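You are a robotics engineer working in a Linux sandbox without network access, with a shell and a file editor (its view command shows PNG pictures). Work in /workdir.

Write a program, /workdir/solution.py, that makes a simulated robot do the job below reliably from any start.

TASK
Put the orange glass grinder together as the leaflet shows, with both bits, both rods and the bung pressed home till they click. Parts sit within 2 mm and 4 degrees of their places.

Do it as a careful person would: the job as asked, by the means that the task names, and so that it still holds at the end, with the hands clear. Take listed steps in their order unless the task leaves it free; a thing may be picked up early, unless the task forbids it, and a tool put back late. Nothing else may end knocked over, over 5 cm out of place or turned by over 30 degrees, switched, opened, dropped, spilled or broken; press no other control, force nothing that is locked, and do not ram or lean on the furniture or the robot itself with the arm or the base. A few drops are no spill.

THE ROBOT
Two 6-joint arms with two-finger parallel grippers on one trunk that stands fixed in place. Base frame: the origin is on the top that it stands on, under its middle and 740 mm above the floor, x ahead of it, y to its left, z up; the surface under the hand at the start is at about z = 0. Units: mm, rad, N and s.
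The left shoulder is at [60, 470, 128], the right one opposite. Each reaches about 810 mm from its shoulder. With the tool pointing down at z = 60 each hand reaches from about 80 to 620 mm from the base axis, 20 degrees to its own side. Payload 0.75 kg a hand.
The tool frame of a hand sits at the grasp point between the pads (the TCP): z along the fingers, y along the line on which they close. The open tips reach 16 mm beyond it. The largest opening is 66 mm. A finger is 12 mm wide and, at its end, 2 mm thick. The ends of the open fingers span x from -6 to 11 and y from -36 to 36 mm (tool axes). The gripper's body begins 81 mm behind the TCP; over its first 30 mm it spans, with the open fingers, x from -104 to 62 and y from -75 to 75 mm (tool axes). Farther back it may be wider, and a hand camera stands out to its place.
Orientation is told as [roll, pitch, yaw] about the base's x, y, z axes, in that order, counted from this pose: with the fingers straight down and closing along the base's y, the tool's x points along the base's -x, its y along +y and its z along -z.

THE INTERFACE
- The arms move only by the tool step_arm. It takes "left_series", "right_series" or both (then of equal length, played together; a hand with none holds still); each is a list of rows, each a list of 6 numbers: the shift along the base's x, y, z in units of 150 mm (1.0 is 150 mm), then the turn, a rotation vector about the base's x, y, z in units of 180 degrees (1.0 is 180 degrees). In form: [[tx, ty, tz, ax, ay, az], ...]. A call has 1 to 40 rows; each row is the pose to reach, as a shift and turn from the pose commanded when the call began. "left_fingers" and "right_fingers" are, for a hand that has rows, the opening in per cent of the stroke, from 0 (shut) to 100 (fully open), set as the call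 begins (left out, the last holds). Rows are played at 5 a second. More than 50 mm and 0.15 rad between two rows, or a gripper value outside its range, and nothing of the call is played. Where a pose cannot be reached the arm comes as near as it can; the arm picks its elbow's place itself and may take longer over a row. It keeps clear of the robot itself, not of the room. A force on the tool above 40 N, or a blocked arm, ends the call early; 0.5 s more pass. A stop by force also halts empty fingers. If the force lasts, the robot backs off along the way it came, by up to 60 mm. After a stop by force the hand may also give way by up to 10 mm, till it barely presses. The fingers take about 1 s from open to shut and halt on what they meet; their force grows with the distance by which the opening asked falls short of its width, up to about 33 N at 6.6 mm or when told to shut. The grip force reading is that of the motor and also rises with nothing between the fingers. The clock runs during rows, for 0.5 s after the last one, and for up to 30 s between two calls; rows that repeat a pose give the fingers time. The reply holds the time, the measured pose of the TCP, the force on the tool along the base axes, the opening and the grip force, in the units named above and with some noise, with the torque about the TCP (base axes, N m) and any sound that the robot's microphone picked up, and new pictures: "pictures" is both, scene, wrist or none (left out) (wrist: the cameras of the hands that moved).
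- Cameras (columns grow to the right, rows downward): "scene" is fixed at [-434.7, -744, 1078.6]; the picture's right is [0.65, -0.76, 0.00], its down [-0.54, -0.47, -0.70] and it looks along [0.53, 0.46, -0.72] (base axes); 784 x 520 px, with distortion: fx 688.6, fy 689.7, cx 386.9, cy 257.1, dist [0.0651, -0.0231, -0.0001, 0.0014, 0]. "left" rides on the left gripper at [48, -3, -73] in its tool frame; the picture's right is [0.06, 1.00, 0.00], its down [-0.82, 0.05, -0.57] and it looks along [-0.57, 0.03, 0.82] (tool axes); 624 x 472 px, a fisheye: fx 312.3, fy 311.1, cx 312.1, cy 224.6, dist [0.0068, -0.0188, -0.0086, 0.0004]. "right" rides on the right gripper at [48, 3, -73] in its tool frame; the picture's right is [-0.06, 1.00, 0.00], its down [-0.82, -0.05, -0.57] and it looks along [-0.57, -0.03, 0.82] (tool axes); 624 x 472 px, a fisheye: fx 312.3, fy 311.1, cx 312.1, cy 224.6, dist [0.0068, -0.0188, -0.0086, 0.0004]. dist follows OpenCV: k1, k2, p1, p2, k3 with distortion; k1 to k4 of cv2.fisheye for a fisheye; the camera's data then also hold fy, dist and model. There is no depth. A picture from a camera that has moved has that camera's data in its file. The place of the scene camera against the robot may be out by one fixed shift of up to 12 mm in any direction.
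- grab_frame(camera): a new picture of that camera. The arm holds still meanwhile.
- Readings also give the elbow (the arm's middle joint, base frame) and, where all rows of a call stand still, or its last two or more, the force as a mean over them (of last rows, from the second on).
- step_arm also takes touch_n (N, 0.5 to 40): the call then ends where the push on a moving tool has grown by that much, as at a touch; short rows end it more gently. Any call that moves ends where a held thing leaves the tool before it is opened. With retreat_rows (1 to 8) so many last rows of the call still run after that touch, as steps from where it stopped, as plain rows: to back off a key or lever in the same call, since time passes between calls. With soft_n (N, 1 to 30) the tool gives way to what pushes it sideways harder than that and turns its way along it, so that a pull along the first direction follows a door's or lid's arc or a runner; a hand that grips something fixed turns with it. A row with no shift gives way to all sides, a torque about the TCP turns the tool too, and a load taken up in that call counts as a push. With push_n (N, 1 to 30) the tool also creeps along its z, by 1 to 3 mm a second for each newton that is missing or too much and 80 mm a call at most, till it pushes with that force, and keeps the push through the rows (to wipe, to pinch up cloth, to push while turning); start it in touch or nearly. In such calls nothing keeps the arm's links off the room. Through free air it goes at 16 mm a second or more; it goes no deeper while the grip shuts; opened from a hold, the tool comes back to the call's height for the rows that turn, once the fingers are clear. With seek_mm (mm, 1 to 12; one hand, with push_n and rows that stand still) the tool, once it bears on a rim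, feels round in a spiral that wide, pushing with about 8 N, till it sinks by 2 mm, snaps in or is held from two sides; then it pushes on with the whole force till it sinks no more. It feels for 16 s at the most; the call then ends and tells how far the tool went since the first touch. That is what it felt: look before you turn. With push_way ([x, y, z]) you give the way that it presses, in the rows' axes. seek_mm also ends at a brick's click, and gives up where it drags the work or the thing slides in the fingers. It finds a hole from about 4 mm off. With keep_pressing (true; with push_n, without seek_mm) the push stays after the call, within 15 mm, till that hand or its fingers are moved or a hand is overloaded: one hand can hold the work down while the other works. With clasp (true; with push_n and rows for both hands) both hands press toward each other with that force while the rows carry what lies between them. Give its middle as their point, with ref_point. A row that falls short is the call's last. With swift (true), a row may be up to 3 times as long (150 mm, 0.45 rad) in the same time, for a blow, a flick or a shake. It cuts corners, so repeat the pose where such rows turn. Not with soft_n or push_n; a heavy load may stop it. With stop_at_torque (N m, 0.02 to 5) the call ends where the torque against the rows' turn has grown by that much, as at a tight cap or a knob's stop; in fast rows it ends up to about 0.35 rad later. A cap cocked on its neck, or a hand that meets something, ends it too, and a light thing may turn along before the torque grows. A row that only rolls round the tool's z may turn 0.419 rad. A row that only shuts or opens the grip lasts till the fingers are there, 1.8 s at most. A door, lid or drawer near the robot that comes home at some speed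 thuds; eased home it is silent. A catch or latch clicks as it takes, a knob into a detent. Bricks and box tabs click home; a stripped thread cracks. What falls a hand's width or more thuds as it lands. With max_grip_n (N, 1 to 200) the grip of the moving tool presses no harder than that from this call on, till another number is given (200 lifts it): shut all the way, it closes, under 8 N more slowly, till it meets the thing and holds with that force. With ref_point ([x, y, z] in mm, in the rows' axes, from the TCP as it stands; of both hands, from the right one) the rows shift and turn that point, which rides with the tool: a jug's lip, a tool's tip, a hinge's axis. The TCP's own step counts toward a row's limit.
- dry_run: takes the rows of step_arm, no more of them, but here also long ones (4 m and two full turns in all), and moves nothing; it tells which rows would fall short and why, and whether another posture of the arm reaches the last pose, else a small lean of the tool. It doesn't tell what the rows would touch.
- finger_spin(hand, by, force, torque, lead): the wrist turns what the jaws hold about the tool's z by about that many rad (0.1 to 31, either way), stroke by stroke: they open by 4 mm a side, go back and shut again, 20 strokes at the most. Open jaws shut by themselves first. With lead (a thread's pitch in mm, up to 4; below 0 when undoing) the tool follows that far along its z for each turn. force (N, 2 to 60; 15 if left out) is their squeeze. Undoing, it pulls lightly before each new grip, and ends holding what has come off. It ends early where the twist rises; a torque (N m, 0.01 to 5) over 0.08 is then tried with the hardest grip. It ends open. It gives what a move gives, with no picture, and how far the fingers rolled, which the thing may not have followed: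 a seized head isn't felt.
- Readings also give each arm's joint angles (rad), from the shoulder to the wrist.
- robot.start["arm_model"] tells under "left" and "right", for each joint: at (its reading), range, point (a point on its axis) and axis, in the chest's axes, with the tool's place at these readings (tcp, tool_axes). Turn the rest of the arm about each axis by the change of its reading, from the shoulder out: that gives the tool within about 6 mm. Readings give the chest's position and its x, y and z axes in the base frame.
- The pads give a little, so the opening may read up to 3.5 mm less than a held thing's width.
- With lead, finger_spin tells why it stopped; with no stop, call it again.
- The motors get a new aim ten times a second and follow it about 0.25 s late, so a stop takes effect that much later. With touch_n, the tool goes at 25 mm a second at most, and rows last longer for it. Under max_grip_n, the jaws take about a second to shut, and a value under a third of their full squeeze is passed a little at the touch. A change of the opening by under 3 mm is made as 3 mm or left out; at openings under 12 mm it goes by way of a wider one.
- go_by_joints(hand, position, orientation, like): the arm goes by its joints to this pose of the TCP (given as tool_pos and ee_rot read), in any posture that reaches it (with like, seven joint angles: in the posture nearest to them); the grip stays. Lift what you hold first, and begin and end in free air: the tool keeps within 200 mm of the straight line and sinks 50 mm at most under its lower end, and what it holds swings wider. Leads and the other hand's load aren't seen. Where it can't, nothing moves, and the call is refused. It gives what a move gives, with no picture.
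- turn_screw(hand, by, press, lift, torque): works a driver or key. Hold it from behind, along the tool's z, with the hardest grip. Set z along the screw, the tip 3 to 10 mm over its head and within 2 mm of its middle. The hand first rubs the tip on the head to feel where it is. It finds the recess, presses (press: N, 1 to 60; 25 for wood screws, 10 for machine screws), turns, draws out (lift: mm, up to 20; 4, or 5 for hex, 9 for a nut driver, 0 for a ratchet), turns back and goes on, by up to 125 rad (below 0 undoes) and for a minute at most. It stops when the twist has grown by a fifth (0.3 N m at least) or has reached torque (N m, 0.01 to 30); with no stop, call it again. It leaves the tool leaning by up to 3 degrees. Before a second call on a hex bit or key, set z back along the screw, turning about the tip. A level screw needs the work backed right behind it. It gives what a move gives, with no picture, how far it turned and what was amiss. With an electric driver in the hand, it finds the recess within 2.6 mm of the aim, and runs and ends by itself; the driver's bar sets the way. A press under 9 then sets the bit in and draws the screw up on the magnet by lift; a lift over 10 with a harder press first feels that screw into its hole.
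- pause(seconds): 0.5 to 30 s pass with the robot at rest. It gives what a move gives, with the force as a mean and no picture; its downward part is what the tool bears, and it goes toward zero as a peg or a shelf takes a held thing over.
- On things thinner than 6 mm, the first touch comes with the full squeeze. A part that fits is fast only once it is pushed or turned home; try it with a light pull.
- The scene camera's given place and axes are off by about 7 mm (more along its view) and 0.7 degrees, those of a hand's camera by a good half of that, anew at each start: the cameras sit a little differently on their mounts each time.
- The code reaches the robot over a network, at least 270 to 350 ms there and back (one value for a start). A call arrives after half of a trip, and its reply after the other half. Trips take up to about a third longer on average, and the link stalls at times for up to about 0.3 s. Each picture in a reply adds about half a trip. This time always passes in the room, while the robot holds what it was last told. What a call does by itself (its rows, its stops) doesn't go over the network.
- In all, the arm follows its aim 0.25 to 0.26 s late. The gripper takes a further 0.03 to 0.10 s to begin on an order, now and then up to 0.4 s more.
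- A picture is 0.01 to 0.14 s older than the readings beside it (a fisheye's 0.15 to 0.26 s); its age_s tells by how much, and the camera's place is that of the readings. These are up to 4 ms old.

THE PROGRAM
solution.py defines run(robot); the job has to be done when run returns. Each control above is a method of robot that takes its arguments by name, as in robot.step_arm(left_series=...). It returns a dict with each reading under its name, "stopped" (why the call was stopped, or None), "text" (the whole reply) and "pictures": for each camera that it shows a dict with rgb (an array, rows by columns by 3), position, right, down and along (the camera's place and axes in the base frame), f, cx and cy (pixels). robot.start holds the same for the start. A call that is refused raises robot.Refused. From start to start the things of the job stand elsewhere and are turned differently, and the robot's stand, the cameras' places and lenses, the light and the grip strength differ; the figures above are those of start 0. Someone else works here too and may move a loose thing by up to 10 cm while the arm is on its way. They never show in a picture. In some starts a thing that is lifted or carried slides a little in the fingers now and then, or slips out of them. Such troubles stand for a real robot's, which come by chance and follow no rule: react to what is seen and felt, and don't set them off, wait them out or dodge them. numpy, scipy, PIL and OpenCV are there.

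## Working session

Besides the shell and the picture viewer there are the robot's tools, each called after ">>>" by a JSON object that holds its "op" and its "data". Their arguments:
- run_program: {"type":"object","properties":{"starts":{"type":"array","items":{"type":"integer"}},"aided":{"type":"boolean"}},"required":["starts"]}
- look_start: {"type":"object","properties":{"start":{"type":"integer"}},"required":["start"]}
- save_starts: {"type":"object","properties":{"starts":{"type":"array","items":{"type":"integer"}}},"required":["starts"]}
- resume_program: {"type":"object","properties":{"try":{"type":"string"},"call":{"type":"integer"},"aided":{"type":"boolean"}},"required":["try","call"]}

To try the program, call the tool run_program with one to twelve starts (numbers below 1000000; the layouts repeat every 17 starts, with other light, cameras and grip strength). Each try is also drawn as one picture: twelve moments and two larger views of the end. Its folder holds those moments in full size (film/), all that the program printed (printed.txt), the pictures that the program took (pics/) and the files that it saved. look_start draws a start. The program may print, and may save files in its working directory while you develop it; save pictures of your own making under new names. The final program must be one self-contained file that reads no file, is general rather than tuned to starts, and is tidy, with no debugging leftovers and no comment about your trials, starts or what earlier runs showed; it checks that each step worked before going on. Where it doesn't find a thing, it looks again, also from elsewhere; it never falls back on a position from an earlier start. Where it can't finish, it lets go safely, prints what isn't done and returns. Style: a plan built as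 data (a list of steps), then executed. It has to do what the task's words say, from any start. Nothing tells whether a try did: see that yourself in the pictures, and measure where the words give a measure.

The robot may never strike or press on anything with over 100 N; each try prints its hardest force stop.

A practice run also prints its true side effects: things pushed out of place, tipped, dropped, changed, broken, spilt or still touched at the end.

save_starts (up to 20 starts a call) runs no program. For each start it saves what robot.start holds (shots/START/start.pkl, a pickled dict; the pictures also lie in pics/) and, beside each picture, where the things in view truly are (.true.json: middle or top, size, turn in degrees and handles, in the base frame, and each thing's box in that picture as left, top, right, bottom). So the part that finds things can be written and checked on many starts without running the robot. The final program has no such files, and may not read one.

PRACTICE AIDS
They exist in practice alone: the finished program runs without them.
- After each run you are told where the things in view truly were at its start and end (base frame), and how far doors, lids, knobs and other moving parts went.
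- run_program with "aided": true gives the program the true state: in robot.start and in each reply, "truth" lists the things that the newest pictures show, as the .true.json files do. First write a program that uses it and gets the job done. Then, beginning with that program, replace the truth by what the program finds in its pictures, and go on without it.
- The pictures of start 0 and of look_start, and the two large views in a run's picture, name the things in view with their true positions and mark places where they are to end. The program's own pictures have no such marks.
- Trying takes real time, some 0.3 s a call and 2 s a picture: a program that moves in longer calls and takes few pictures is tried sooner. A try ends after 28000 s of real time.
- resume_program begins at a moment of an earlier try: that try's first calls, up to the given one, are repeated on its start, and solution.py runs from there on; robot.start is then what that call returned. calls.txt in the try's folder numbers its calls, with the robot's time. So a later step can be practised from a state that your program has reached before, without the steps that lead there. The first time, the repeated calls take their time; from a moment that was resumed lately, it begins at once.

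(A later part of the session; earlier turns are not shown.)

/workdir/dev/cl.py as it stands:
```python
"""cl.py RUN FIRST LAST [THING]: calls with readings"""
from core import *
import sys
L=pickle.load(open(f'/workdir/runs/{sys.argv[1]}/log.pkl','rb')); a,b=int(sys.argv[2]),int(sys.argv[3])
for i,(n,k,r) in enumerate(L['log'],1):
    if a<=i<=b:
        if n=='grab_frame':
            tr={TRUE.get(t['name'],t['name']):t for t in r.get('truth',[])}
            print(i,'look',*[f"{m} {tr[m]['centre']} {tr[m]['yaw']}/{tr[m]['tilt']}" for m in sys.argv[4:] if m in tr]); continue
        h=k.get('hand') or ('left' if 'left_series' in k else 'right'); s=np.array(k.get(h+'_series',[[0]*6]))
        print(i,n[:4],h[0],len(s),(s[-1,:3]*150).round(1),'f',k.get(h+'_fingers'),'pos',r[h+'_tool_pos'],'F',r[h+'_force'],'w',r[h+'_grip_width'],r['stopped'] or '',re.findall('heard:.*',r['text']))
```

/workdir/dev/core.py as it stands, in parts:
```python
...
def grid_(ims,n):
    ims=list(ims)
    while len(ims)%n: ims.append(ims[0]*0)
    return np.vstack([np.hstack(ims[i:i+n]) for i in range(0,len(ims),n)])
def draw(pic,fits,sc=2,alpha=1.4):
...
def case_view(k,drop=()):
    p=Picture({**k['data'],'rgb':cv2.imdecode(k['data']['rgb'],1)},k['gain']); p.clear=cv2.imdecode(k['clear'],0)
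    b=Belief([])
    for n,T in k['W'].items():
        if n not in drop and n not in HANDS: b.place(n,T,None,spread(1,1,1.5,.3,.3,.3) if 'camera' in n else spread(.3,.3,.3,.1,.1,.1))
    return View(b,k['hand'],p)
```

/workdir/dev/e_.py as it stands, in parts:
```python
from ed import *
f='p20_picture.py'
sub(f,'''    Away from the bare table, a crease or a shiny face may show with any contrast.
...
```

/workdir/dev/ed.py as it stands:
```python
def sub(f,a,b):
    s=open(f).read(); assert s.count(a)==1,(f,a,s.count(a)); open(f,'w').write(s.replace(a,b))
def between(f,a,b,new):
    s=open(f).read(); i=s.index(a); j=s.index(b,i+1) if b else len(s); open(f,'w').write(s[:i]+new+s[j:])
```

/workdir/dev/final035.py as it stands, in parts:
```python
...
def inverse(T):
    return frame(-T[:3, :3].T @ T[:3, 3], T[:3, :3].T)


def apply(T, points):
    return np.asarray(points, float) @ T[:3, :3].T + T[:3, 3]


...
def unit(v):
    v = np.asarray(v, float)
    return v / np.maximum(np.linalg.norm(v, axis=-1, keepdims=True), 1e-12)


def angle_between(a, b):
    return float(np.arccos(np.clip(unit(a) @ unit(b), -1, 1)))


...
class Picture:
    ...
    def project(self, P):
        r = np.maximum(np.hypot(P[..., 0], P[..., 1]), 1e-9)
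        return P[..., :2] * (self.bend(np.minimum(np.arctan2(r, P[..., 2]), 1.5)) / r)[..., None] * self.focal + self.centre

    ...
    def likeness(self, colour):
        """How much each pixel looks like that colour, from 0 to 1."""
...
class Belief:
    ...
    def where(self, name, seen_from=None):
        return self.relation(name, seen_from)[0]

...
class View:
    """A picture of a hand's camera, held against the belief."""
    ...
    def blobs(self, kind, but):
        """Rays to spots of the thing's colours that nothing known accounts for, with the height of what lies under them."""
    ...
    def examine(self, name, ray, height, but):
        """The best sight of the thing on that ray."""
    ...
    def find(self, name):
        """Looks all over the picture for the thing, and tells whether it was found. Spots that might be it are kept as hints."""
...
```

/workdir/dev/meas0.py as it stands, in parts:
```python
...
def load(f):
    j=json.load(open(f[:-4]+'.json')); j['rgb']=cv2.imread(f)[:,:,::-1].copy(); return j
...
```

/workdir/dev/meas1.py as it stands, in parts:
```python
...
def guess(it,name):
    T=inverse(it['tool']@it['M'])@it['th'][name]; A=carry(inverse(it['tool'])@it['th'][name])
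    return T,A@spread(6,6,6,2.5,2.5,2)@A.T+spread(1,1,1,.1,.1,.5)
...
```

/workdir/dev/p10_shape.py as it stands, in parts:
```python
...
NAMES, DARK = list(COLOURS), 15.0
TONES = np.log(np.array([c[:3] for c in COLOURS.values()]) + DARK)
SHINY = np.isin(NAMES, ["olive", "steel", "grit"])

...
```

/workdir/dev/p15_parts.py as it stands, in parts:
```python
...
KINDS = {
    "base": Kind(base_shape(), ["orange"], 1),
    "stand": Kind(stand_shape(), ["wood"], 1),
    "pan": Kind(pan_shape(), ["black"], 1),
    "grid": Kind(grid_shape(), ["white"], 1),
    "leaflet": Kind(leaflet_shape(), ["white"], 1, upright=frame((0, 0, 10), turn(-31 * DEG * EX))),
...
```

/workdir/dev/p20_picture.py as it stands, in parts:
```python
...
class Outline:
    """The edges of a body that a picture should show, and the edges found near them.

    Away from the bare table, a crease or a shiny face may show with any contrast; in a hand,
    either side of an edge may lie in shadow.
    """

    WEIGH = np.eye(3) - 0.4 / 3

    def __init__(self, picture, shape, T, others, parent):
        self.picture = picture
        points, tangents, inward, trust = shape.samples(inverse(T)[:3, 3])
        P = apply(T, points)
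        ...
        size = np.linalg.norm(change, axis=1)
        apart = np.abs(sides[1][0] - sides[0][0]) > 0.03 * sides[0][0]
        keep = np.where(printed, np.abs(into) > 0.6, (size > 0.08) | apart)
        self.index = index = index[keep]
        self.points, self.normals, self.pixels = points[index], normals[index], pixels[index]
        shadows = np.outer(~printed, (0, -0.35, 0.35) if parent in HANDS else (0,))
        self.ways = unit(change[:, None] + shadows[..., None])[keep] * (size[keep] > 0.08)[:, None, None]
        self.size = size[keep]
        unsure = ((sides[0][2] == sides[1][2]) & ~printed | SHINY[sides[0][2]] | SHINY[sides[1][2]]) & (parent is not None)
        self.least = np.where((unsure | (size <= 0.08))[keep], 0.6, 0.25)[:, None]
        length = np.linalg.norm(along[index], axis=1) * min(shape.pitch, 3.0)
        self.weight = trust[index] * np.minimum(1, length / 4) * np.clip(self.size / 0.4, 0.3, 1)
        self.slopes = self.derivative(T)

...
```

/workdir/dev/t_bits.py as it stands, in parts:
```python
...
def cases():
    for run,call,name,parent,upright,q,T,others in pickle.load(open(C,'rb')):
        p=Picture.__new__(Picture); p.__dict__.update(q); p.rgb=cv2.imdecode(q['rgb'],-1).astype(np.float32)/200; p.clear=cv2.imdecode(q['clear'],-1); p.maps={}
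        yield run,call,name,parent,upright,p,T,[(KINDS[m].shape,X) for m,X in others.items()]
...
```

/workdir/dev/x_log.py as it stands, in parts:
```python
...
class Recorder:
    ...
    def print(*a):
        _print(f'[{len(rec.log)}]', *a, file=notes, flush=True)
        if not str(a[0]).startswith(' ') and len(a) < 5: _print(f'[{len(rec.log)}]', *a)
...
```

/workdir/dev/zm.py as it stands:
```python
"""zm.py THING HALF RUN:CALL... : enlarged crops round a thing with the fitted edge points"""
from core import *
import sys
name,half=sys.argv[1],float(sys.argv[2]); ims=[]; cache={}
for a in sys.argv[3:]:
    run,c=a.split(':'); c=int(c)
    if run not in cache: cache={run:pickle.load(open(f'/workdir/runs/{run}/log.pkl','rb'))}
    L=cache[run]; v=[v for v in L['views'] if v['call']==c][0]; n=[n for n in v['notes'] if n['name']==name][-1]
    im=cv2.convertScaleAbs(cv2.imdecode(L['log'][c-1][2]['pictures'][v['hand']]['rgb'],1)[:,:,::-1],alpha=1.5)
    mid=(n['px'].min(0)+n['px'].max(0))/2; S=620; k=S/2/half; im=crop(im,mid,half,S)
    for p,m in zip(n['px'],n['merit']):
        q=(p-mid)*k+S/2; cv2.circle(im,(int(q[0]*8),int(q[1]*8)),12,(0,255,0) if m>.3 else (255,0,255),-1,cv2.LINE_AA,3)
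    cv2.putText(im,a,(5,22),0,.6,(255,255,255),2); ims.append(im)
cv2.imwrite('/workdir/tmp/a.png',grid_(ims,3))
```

View /workdir/tmp/a.png

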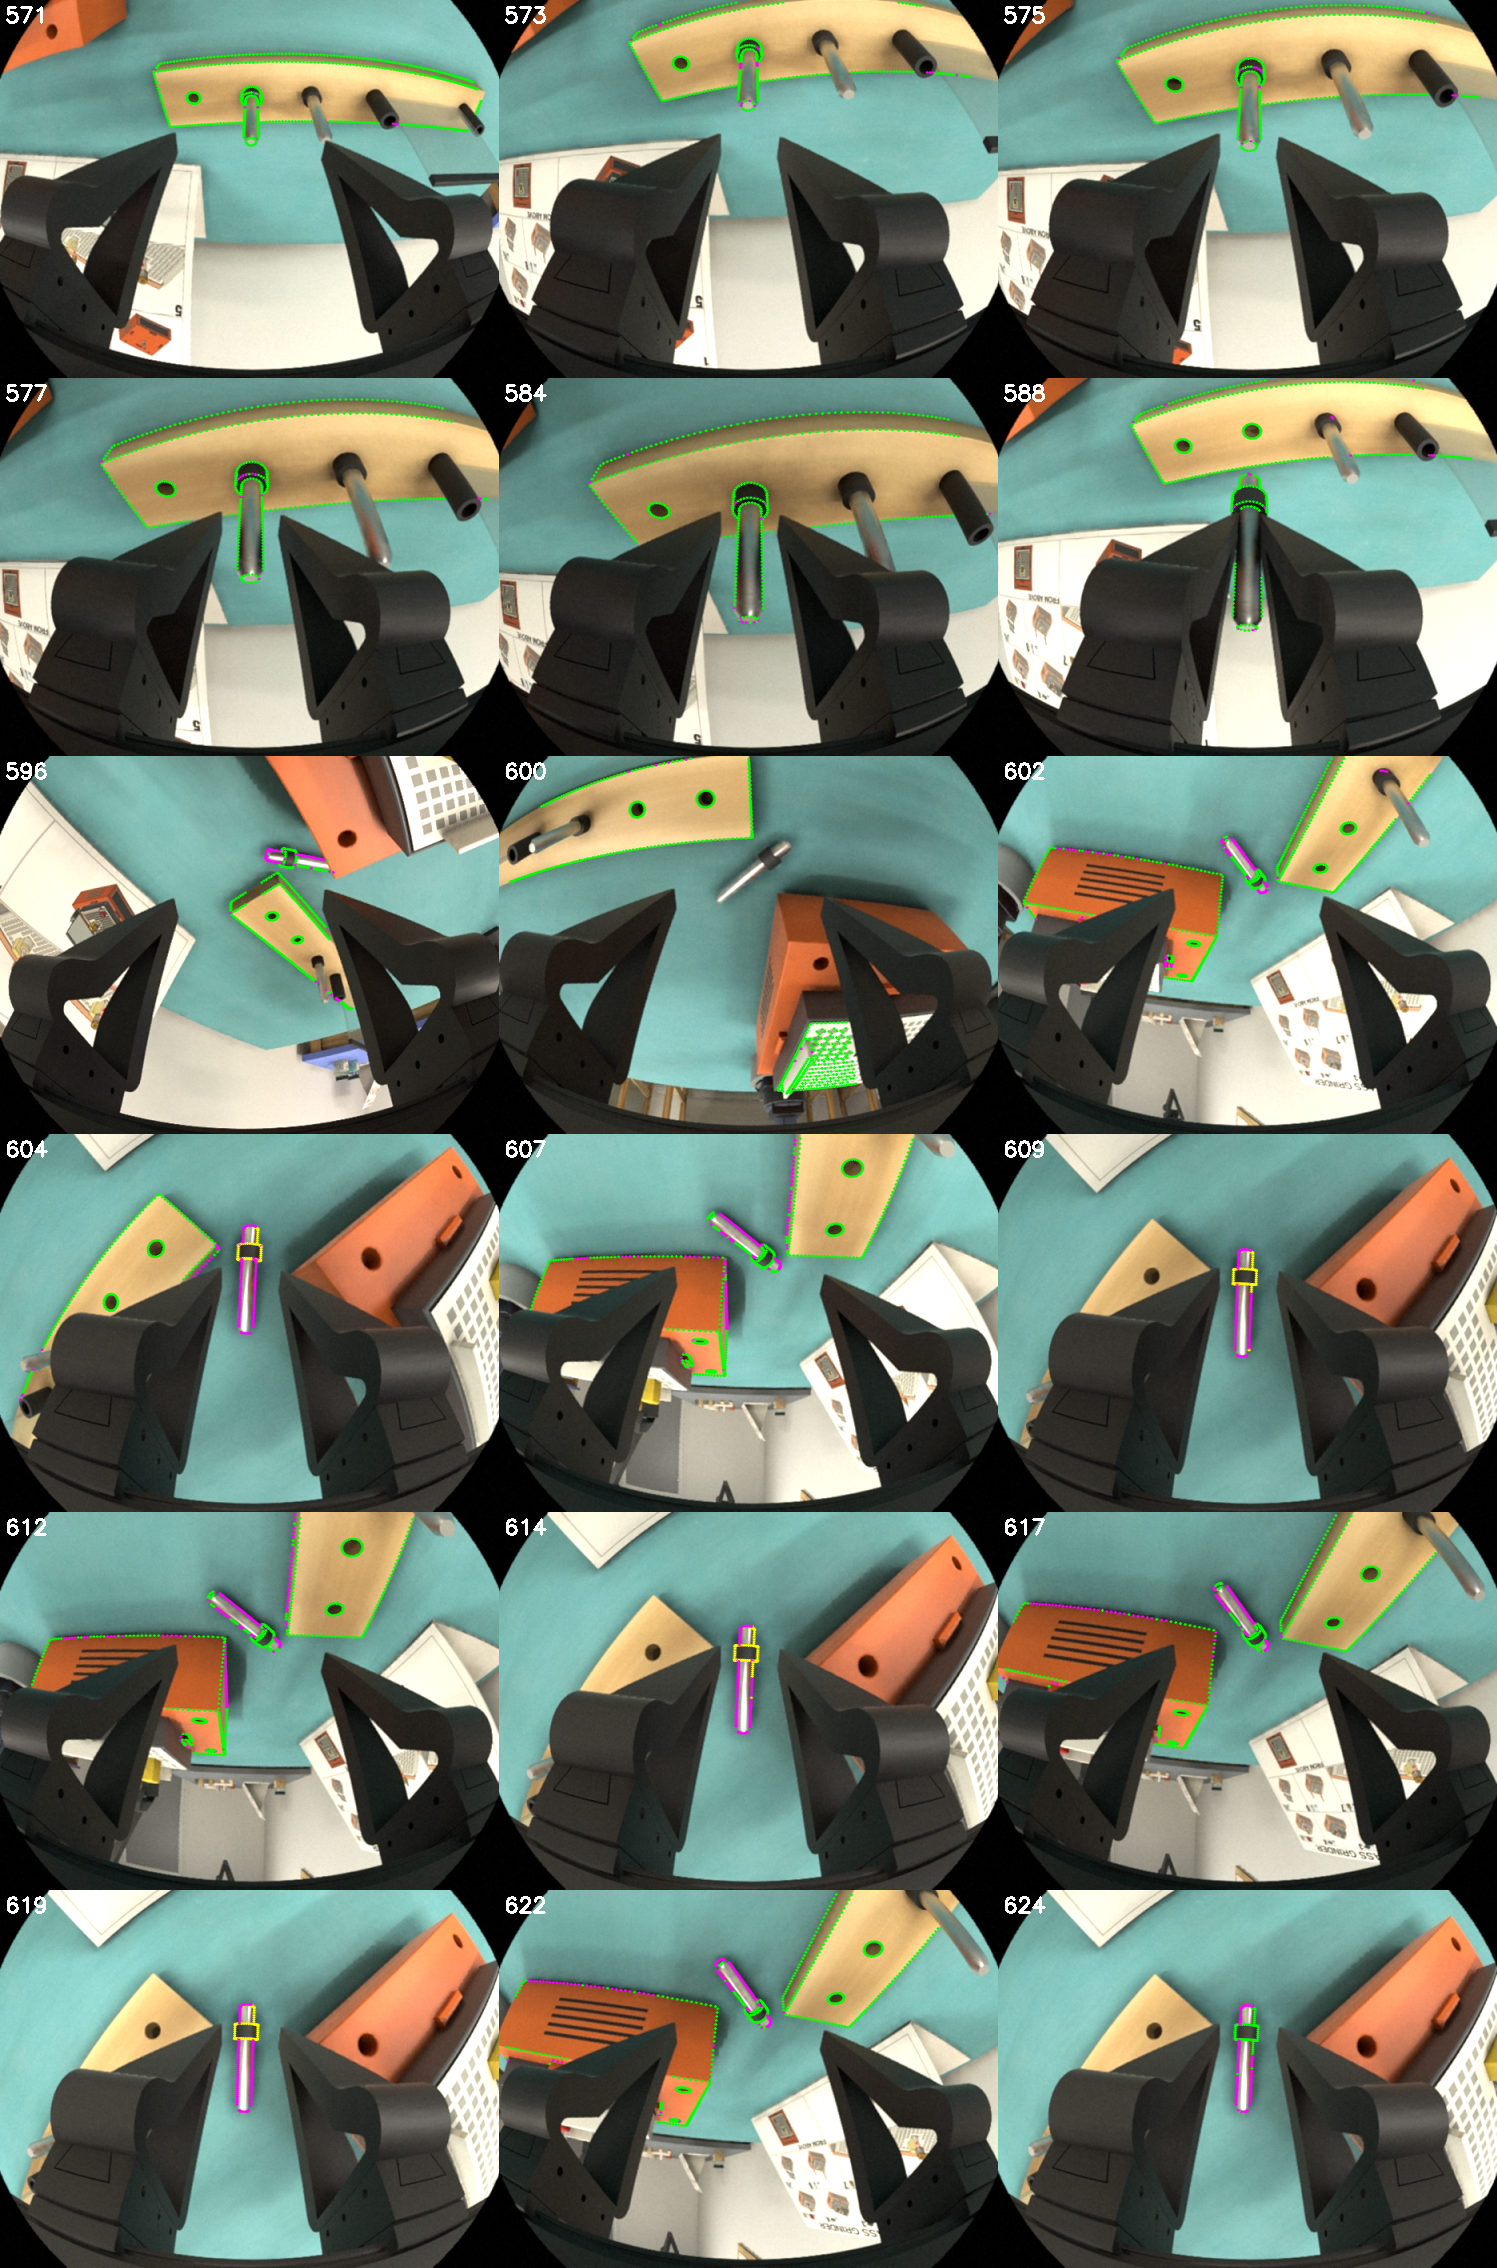

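```bash
cd /workdir/dev; export OMP_NUM_THREADS=1; python3 zm.py "first rod" 80 034_start2:604 034_start2:607 034_start2:624 034_start0:961 034_start0:964 034_start0:966; python3 - <<'E'
from core import *
C={f"{k['run']}:{k['call']}":k for k in pickle.load(open('/workdir/tmp/cases.pkl','rb'))}
print([a for a,k in C.items() if any(w[0]=='first rod' for w in k['want'])])
v=case_view(C['034_start2:604']); print(v.picture.rgb[200,290:335].round().astype(int).T)
E
```

```text
['034_start0:959', '034_start0:961', '034_start0:964', '034_start0:966', '034_start0:970', '034_start0:977', '034_start0:1128', '034_start0:1136', '034_start0:1142', '034_start0:1164', '034_start2:596', '034_start2:600', '034_start2:602', '034_start2:604']
[[ 46  43  43  42  40  40  39  39  42  55  73  89  99 104 112 143 180 189 169 132 107  95  91  85  76  61  50  43  38  35  34  35  37  36  37  39  43  44  48  47  47  51  49  49  49]
 [ 66  64  63  61  60  60  58  57  57  67  80  89  96 101 111 146 184 194 171 126  93  77  70  65  59  53  51  52  50  49  51  53  56  56  57  59  64  67  69  70  70  75  75  74  73]
 [ 63  60  59  59  57  56  54  52  51  59  69  81  87  92 103 138 179 189 164 120  85  65  58  53  49  45  46  49  48  49  50  51  53  52  54  57  60  63  67  67  67  70  71  71  69]]
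```

View /workdir/tmp/a.png

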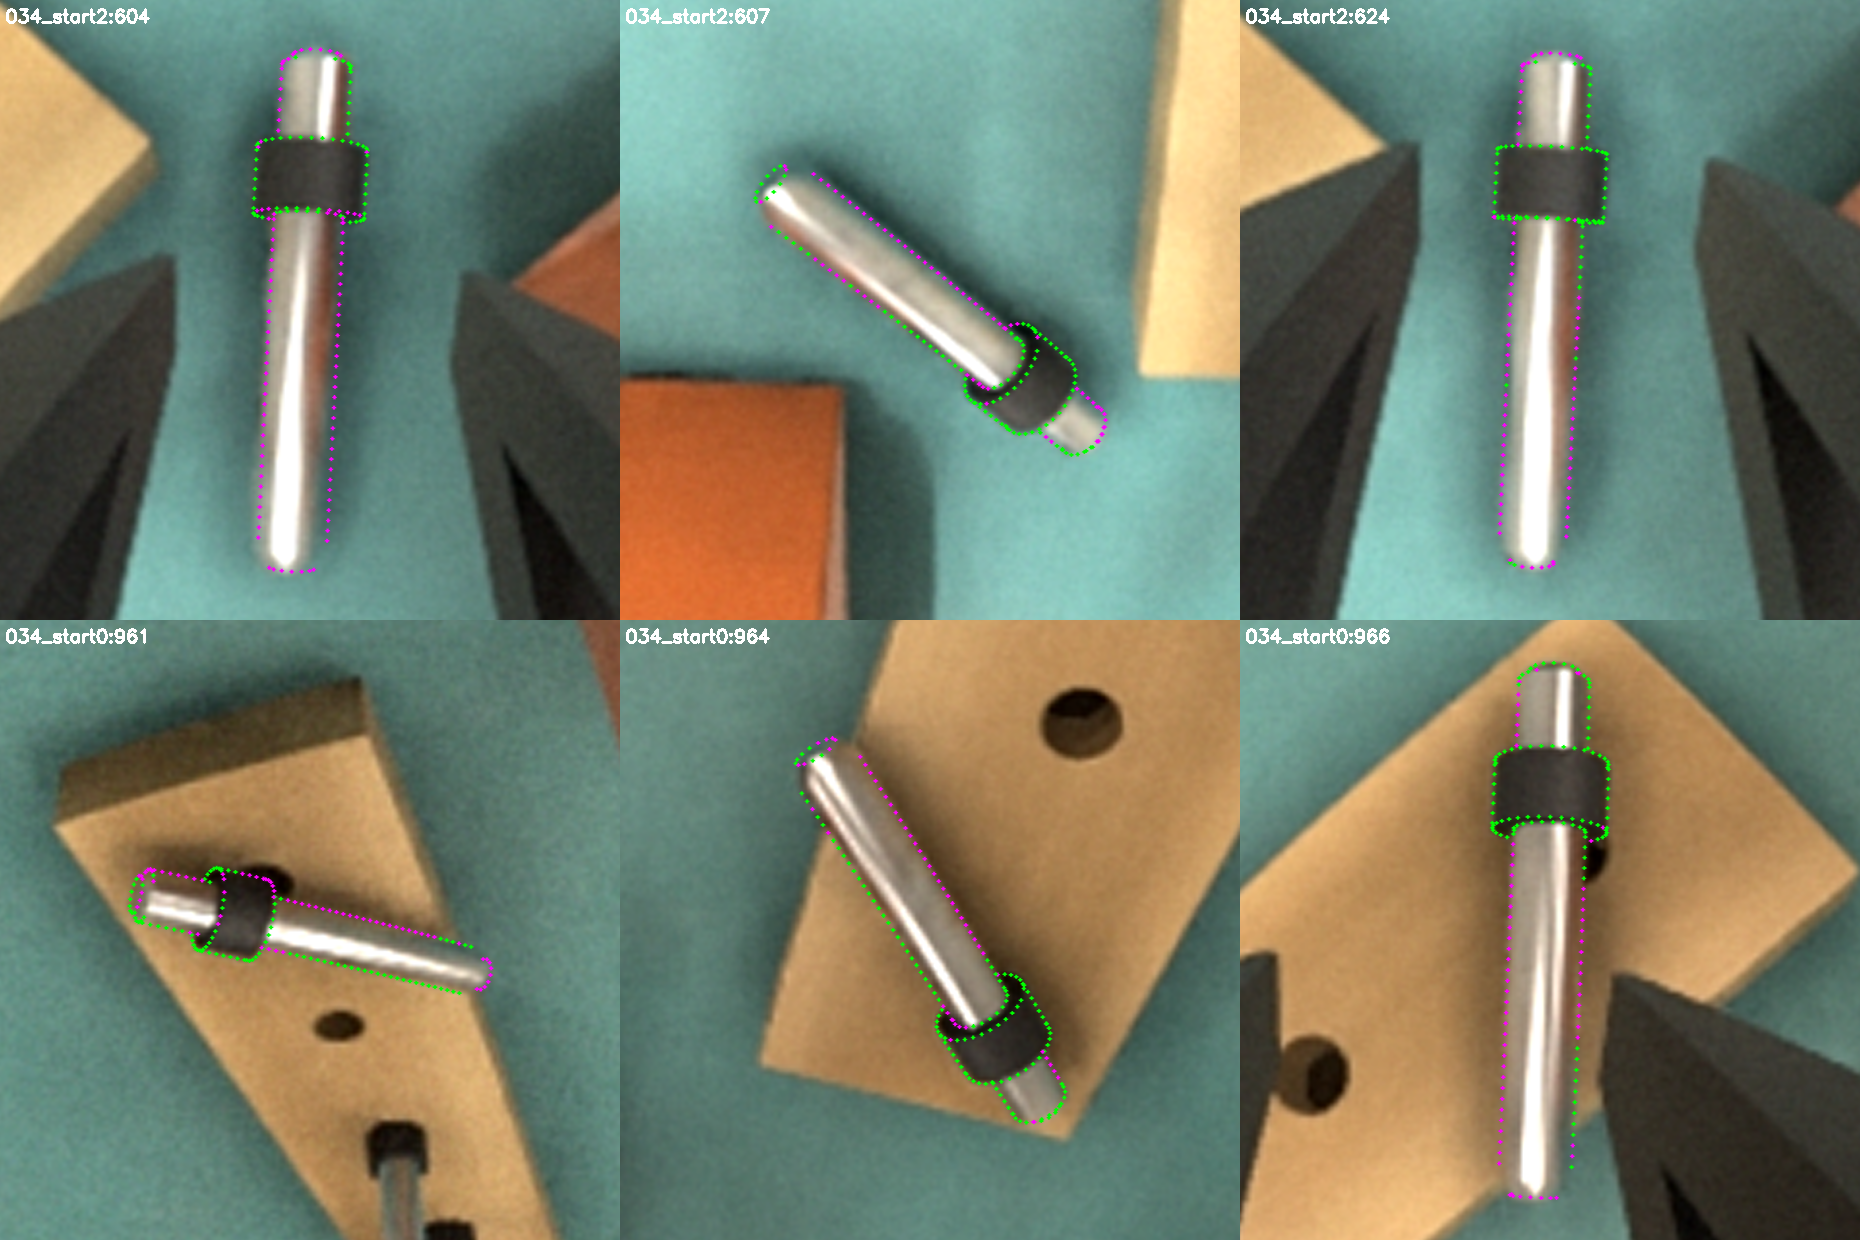

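```bash
cd /workdir/dev; export OMP_NUM_THREADS=1; cat > t_find.py <<'E'
"""t_find.py NAME EVERY [v]: find() on the cached cases, the thing unknown"""
from core import *
import sys,time
name=sys.argv[1]; kind=KINDS[name]; every=int(sys.argv[2]); i=0; tally=collections.Counter(); t0=time.time()
for k in pickle.load(open('/workdir/tmp/cases.pkl','rb')):
    for n,c,tilt,yaw,dist in k['want']:
        if n!=name: continue
        i+=1
        if tilt<10 and i%every: continue
        v=case_view(k,[x for x in KINDS if KINDS[x] is kind and x in k['W'] and (x==name and k['W'][x][2,3]<40 or k['W'][x][2,2]<.5)])
        b=v.belief; keep=[]; L=View.learn
        v.learn=lambda name,sight,limit=60:(keep.append(sight),L(v,name,sight,limit))[1]
        ok=v.find(name); res='none'
        if ok:
            T=b.where(name); got=np.degrees(np.arccos(np.clip(T[2,2],-1,1))); err=np.linalg.norm((apply(T,kind.middle)-c)[:2])
            res='ok' if abs(got-tilt)<20 and err<30 else 'wrong'
        tally[(round(tilt/45)*45,'near' if dist<260 else 'far',res)]+=1
        if res!='ok' and dist<260 or len(sys.argv)>3: print(k['run'],k['call'],tilt,round(dist),res,f"got {got:.0f} err {err:.0f} {keep[-1].score:.2f}x{keep[-1].agreement:.2f} s{keep[-1].support:.0f}" if ok else '')
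print(sorted(tally.items()),round((time.time()-t0)/sum(tally.values()),2),'s each')
E
python3 t_find.py "first rod" 1 v
python3 - <<'E'
from ed import *
sub('p20_picture.py','''        unsure = ((sides[0][2] == sides[1][2]) & ~printed | SHINY[sides[0][2]] | SHINY[sides[1][2]]) & (parent is not None)
''','''        shiny = np.isin([sides[0][2], sides[1][2]], [NAMES.index(c) for c in (SHINY if parent else ["steel"])]).any(0)
        unsure = shiny | (sides[0][2] == sides[1][2]) & ~printed & (parent is not None)
''')
sub('p10_shape.py','''SHINY = np.isin(NAMES, ["olive", "steel", "grit"])''','''SHINY = ["olive", "steel", "grit"]''')
sub('p20_picture.py','''    Away from the bare table, a crease or a shiny face may show with any contrast; in a hand,
    either side of an edge may lie in shadow.''','''    Steel may show with any contrast, and so may a crease or another shiny face away from the bare
    table; in a hand, either side of an edge may lie in shadow.''')
E
python3 t_find.py "first rod" 1 v
```

```text
034_start0 959 93 245 ok got 94 err 6 0.61x0.76 s32
034_start0 961 93 238 ok got 95 err 4 0.51x0.78 s29
034_start0 964 93 191 ok got 93 err 4 0.58x0.79 s44
034_start0 966 93 167 ok got 93 err 4 0.48x0.78 s42
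034_start0 970 93 115 ok got 94 err 3 0.53x0.75 s65
034_start0 977 93 99 ok got 94 err 4 0.56x0.65 s72
034_start0 1128 94 329 ok got 93 err 7 0.45x0.72 s17
034_start0 1136 94 263 ok got 94 err 6 0.50x0.63 s23
034_start0 1142 94 326 none 
034_start0 1164 94 449 none 
034_start2 596 94 230 ok got 94 err 3 0.51x0.76 s27
034_start2 600 94 196 none 
034_start2 602 94 232 ok got 94 err 3 0.52x0.93 s29
034_start2 604 94 173 none 
[((90, 'far', 'none'), 2), ((90, 'far', 'ok'), 2), ((90, 'near', 'none'), 2), ((90, 'near', 'ok'), 8)] 1.07 s each
034_start0 959 93 245 ok got 94 err 6 0.68x0.75 s36
034_start0 961 93 238 ok got 95 err 4 0.59x0.78 s34
034_start0 964 93 191 ok got 93 err 4 0.67x0.78 s50
034_start0 966 93 167 ok got 94 err 4 0.58x0.78 s50
034_start0 970 93 115 ok got 94 err 4 0.67x0.75 s83
034_start0 977 93 99 ok got 93 err 3 0.68x0.67 s88
034_start0 1128 94 329 wrong got 0 err 119 0.48x0.67 s31
034_start0 1136 94 263 ok got 94 err 6 0.55x0.75 s25
034_start0 1142 94 326 wrong got 0 err 119 0.49x0.61 s32
034_start0 1164 94 449 none 
034_start2 596 94 230 ok got 94 err 3 0.58x0.77 s30
034_start2 600 94 196 none 
034_start2 602 94 232 ok got 92 err 1 0.59x0.93 s33
034_start2 604 94 173 none 
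[((90, 'far', 'none'), 1), ((90, 'far', 'ok'), 1), ((90, 'far', 'wrong'), 2), ((90, 'near', 'none'), 2), ((90, 'near', 'ok'), 8)] 1.07 s each
```

```bash
cd /workdir/dev; export OMP_NUM_THREADS=1; cat > t_dbg.py <<'E'
"""t_dbg.py NAME RUN:CALL...: blobs and sights"""
from core import *
import sys
C={f"{k['run']}:{k['call']}":k for k in pickle.load(open('/workdir/tmp/cases.pkl','rb'))}; name=sys.argv[1]; kind=KINDS[name]; ims=[]
for a in sys.argv[2:]:
    k=C[a]; v=case_view(k,[x for x in KINDS if KINDS[x] is kind and x in k['W'] and (x==name and k['W'][x][2,3]<40 or k['W'][x][2,2]<.5)])
    n,c,tilt,yaw,dist=[w for w in k['want'] if w[0]==name][0]; true=unit(apply(inverse(v.belief.where(v.camera)),c)); fits=[]
    print(a,{n:k['W'][n][:3,3].round() for n in k['W'] if KINDS.get(n) is kind},c)
    for ray,h in v.blobs(kind,[name]):
        s=v.examine(name,ray,h,[name]); fits+=[s.fit] if s.fit else []
        print('  ',v.picture.project(ray).round(),round(angle_between(ray,true)*dist),round(h),f"{s.score:.2f}x{s.agreement:.2f} s{s.support:.0f} sh{s.share:.2f}",s.good,round(s.guess[2,2],2))
    im=draw(v.picture,fits,1); m=np.max([v.picture.likeness(c) for c in kind.colours],0)>.5; im2=im//2; im2[m&(v.picture.clear>0)]=255; ims+=[im,im2]
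cv2.imwrite('/workdir/tmp/a.png',grid_(ims,2 if len(ims)<3 else 4)[:, :])
E
python3 t_dbg.py "first rod" 034_start2:600 034_start2:604 034_start0:1128 034_start0:1142
```

```text
034_start2:600 {'first rod': array([337.,  40.,   9.]), 'second rod': array([357., 199.,   4.])} [308.  68.   7.]
   [320. 141.] 7 0 0.41x0.90 s29 sh0.99 True -0.06
   [335. 288.] 89 29 0.29x0.29 s6 sh0.40 False -0.06
   [193. 104.] 79 20 0.00x0.00 s0 sh0.00 False 1.0
   [402. 381.] 156 104 0.00x0.05 s0 sh0.61 False 1.0
034_start2:604 {'first rod': array([337.,  39.,   9.]), 'second rod': array([357., 199.,   4.])} [308.  68.   7.]
   [308. 177.] 5 0 0.44x0.80 s36 sh0.99 True -0.06
   [588. 233.] 158 104 0.20x0.38 s12 sh0.50 False 1.0
   [179. 151.] 75 11 0.00x0.00 s0 sh0.00 False 1.0
   [458.  94.] 97 38 0.00x0.00 s0 sh0.00 False 1.0
034_start0:1128 {'first rod': array([ 336., -163.,   58.]), 'second rod': array([379., -12.,   9.])} [371. -48.   7.]
   [314. 142.] 4 0 0.52x0.72 s20 sh0.99 True -0.06
   [374. 133.] 60 75 0.34x1.00 s3 sh0.14 False -0.06
   [434.  44.] 159 7 0.00x0.00 s0 sh0.00 False 1.0
   [278. 210.] 85 20 0.32x0.31 s13 sh0.99 False 1.0
034_start0:1142 {'first rod': array([ 336., -163.,   58.]), 'second rod': array([379., -11.,   9.])} [371. -48.   7.]
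   [318. 140.] 4 0 0.49x0.47 s19 sh0.99 False -0.06
   [405. 208.] 115 101 0.56x0.83 s10 sh0.42 True -0.06
   [381. 129.] 64 75 0.28x0.76 s17 sh0.99 False -0.06
   [279. 208.] 86 22 0.29x0.32 s12 sh0.99 False 1.0
```

View /workdir/tmp/a.png

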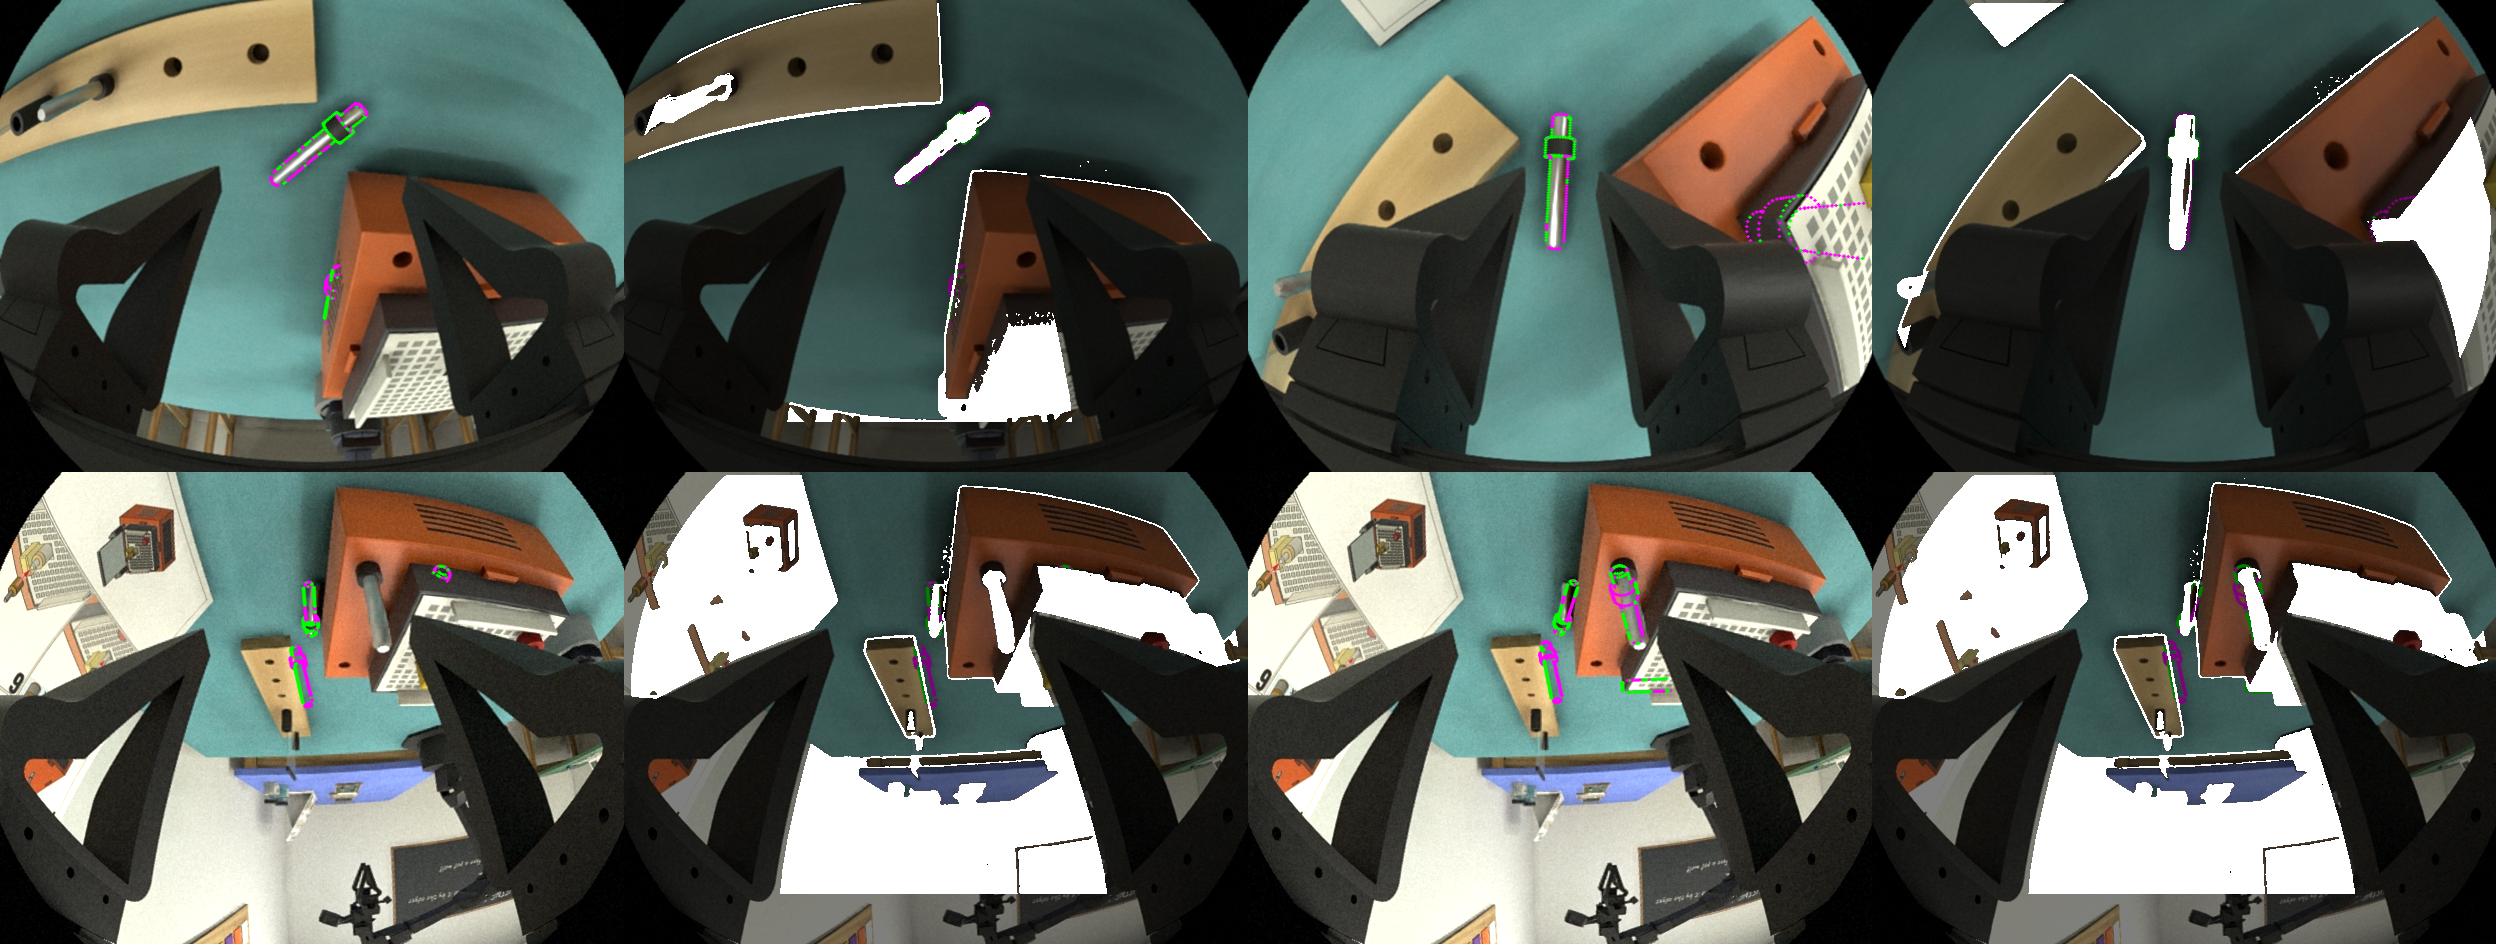

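```bash
cd /workdir/dev; export OMP_NUM_THREADS=1; sed -n 221,272p /workdir/runs/034_start0/notes.txt; python3 cl.py 034_start0 1056 1070 "shield rod"; python3 sv.py 034_start0 1054 1082 0.75
```

```text
[964] first rod left 2.35 tilt -60 at [ 0.  0. 64.] False
[970]    close left [25.28  2.1   0.24  0.27]
[978]    grasp [ 0.28 -1.27  0.78]
[985]       only ['grid', 'first rod']
[987]       only ['grid', 'first rod']
[989]       only ['grid', 'first rod']
[989]    close first rod [14.66  2.2   0.67  0.38]
[996]    circle 1.5 1 [ 0.4 22.1  0.5] [ 3.3 -3.4 -2.5]  
[998]    circle 2 1 [ 1.2 21.2  0.5] [-6.4  6.4 -4.2]  
[1000]    circle 2.5 1 [ 0.8 23.2  0.8] [ 3.3 -6.7  0.8]  
[1002]    circle 3 1 [ 1.1 18.7  0.5] [-8.5  9.5 -4. ]  
[1004]    circle 3.5 1 [ 1.1 21.5  1.1] [ 3.3 -5.6  0.5]  
[1006]    circle 4 1 [ 2.8 16.2  0.6] [ 0.8 -1.2  0.7]  
[1008]    circle 5 1 [ 1.5 14.9  0.7] [-10.9  13.1  -2.8]  
[1008]    felt [ 1.5 14.9  0.7] [-10.9  13.1  -2.8]
[1010]    seen [ 1.8 14.3  1. ] 
[1012]       only ['grid', 'first rod']
[1014]       only ['grid', 'first rod']
[1016]       only ['grid', 'first rod']
[1016]    close first rod [5.23 1.35 4.62 0.54]
[1026]    rim 14 [1.64 5.13 1.56]
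[1033]    circle 1.5 1 [1.  8.1 1.8] [ 7.  -8.1  0.4]  
[1038]    felt [0.6 2.4 1.9] [ 8.9 -9.2  4.1]
[1040]    seen [0.8 2.2 2.2] 
[1042]    circle 1.3 4 [0.9 2.  2.4] [ 5.7 -7.5  4.9]  
[1044]    circle 1.3 4 [1.4 2.  2.4] [ 6.3 -5.2  9.3]  
[1046]    circle 1.3 4 [0.9 1.8 2.4] [-0.8  1.3 11.8]  
[1048]    circle 1.3 4 [0.8 0.9 2. ] [-1.5  2.4 16.2] CLICK 
[1050]    circle 1.3 4 [0.8 0.8 1.8] [-1.3  4.6 19.3] CLICK 
[1052]    circle 1.3 4 [0.9 0.9 1.9] [ 1.3 -1.1 21.1] CLICK 
[1054]       only ['pan', 'grid']
[1054]    circle 1.3 4 [  5.5 -21.    2.5] [ 12.4 -16.1  19.4] CLICK 
[1056]       only ['pan', 'grid']
[1056]    circle 1.3 4 [  7.6 -26.6   2.5] [ 4.9 -4.2 24.2] CLICK 
[1060]    after True [  8.26 -26.68   5.61]
[1062]    after True [  7.08 -26.58   5.72]
[1064]    after True [  6.9  -27.2    6.22]
[1064] first rod: it doesn't sit right
[1067] first rod right 0.52 tilt -15 at [ 0.  0. 64.] False
[1069] first rod: lost sight of it on the way down
[1091] first rod: can't get a close look at the first rod
[1094] second rod left -0.26 tilt -15 at [ 0.  0. 33.] False
[1100]    close left [26.92  1.78  2.86  0.23]
[1111]    grasp [ 0.4  -0.99  0.48]
[1115] second rod: DROPPED at [383.   4. 110.]
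[1118] second rod: let fall
[1121] second rod: no way to take hold of it
[1136] second rod: no way to take hold of it
[1150] second rod left 1.66 tilt -53 at [ 0.  0. 64.] False
[1178] second rod left 0.94 tilt -22 at [ 0.  0. 64.] False
[1180] second rod: lost sight of it on the way down
[1239] second rod: can't find the second rod
1056 look shield rod [331.0, -161.0, 96.0] -20.0/0
1057 go_b l 1 [0 0 0] f None pos [336.4, -147.1, 100.8] F [-0.3, 1.1, -0.3] w 8.4  []
1058 step l 6 [0. 0. 0.] f 37.878787878787875 pos [336.8, -146.7, 100.3] F [-1.7, 3.8, -1.7] w 25.5  []
1059 step l 12 [-1.9  4.2 75.2] f None pos [337.0, -144.8, 157.9] F [-0.3, 1.0, -5.1] w 25.5  []
1060 look shield rod [331.0, -161.0, 96.0] -20.0/0
1061 step l 11 [ 15.   49.7 -40.2] f 100.0 pos [346.8, -92.0, 149.1] F [-11.3, 17.8, -3.4] w 65.5  []
1062 look shield rod [331.0, -161.0, 96.0] -20.0/0
1063 step l 4 [0. 0. 0.] f 100.0 pos [347.0, -92.4, 149.4] F [-9.3, 14.0, -2.2] w 65.5  []
1064 look shield rod [331.0, -161.0, 96.0] -20.0/0
1065 step l 26 [-63.  565.7 171. ] f None pos [291.2, 469.2, 323.7] F [7.5, -0.6, 5.6] w 65.5  []
1066 step r 14 [  33.6  262.4 -156.3] f 100.0 pos [318.0, -211.0, 169.5] F [1.1, -0.6, 4.4] w 66.1  []
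1067 look shield rod [331.0, -161.0, 96.0] -20.0/0
1068 step r 11 [14.1 41.8  7.7] f 37.878787878787875 pos [330.1, -170.7, 173.5] F [-3.4, -5.3, -3.0] w 25.5  []
1069 look shield rod [331.0, -161.0, 96.0] -20.0/0
1070 step r 17 [ 26.8 -35.1  -0.1] f 100.0 pos [356.4, -202.8, 173.7] F [-8.6, -4.4, -3.3] w 65.5  []
1054 l pan 0.82 0.46 s69 x6 | base!! 0.43 0.46 s29 x-1 | grid 0.80 0.87 s93 x11 |
1056 l pan 0.72 0.32 s25 x12 | grid 0.79 0.48 s12 x1 | first rod!! 0.20 0.25 s4 x-1 |
1060 l base 0.80 0.72 s13 x1 | first rod 0.52 0.46 s15 x8 |
1062 l grid 0.90 0.94 s264 x1 | base 0.49 0.69 s41 x8 | first rod 0.46 0.57 s13 x2 |
1064 l grid 0.92 0.96 s261 x1 | base 0.56 0.69 s48 x2 | first rod 0.46 0.56 s12 x1 |
1067 r base 0.61 0.67 s111 x8 | grid 0.84 0.84 s193 x11 | stand 0.82 1.00 s93 x8 | first rod 0.43 0.56 s7 x2 |
1069 r grid 0.90 0.91 s274 x3 | first rod!! 0.42 0.37 s7 x-1 | first rod!! 0.42 0.37 s7 x-1 |
1071 r base 0.60 0.55 s83 x10 | grid 0.87 0.88 s281 x7 | first rod!! 0.36 0.71 s6 x-1 | first rod!! 0.36 0.71 s6 x-1 |
1073 r base 0.68 0.63 s121 x3 | grid 0.88 0.84 s258 x8 | first rod!! 0.33 0.53 s4 x-1 | first rod!! 0.33 0.53 s4 x-1 |
1075 r base 0.61 0.63 s75 x1 | grid 0.69 0.80 s74 x2 | pan 0.68 0.61 s73 x3 | first rod 0.41 0.68 s6 x2 |
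1078 l grid 0.72 0.71 s46 x2 | stand 0.79 0.93 s71 x6 |
1080 r base 0.55 0.85 s50 x2 | grid 0.86 0.88 s181 x2 |
1082 l grid 0.88 0.92 s186 x2 | stand 0.80 0.96 s147 x5 |
```

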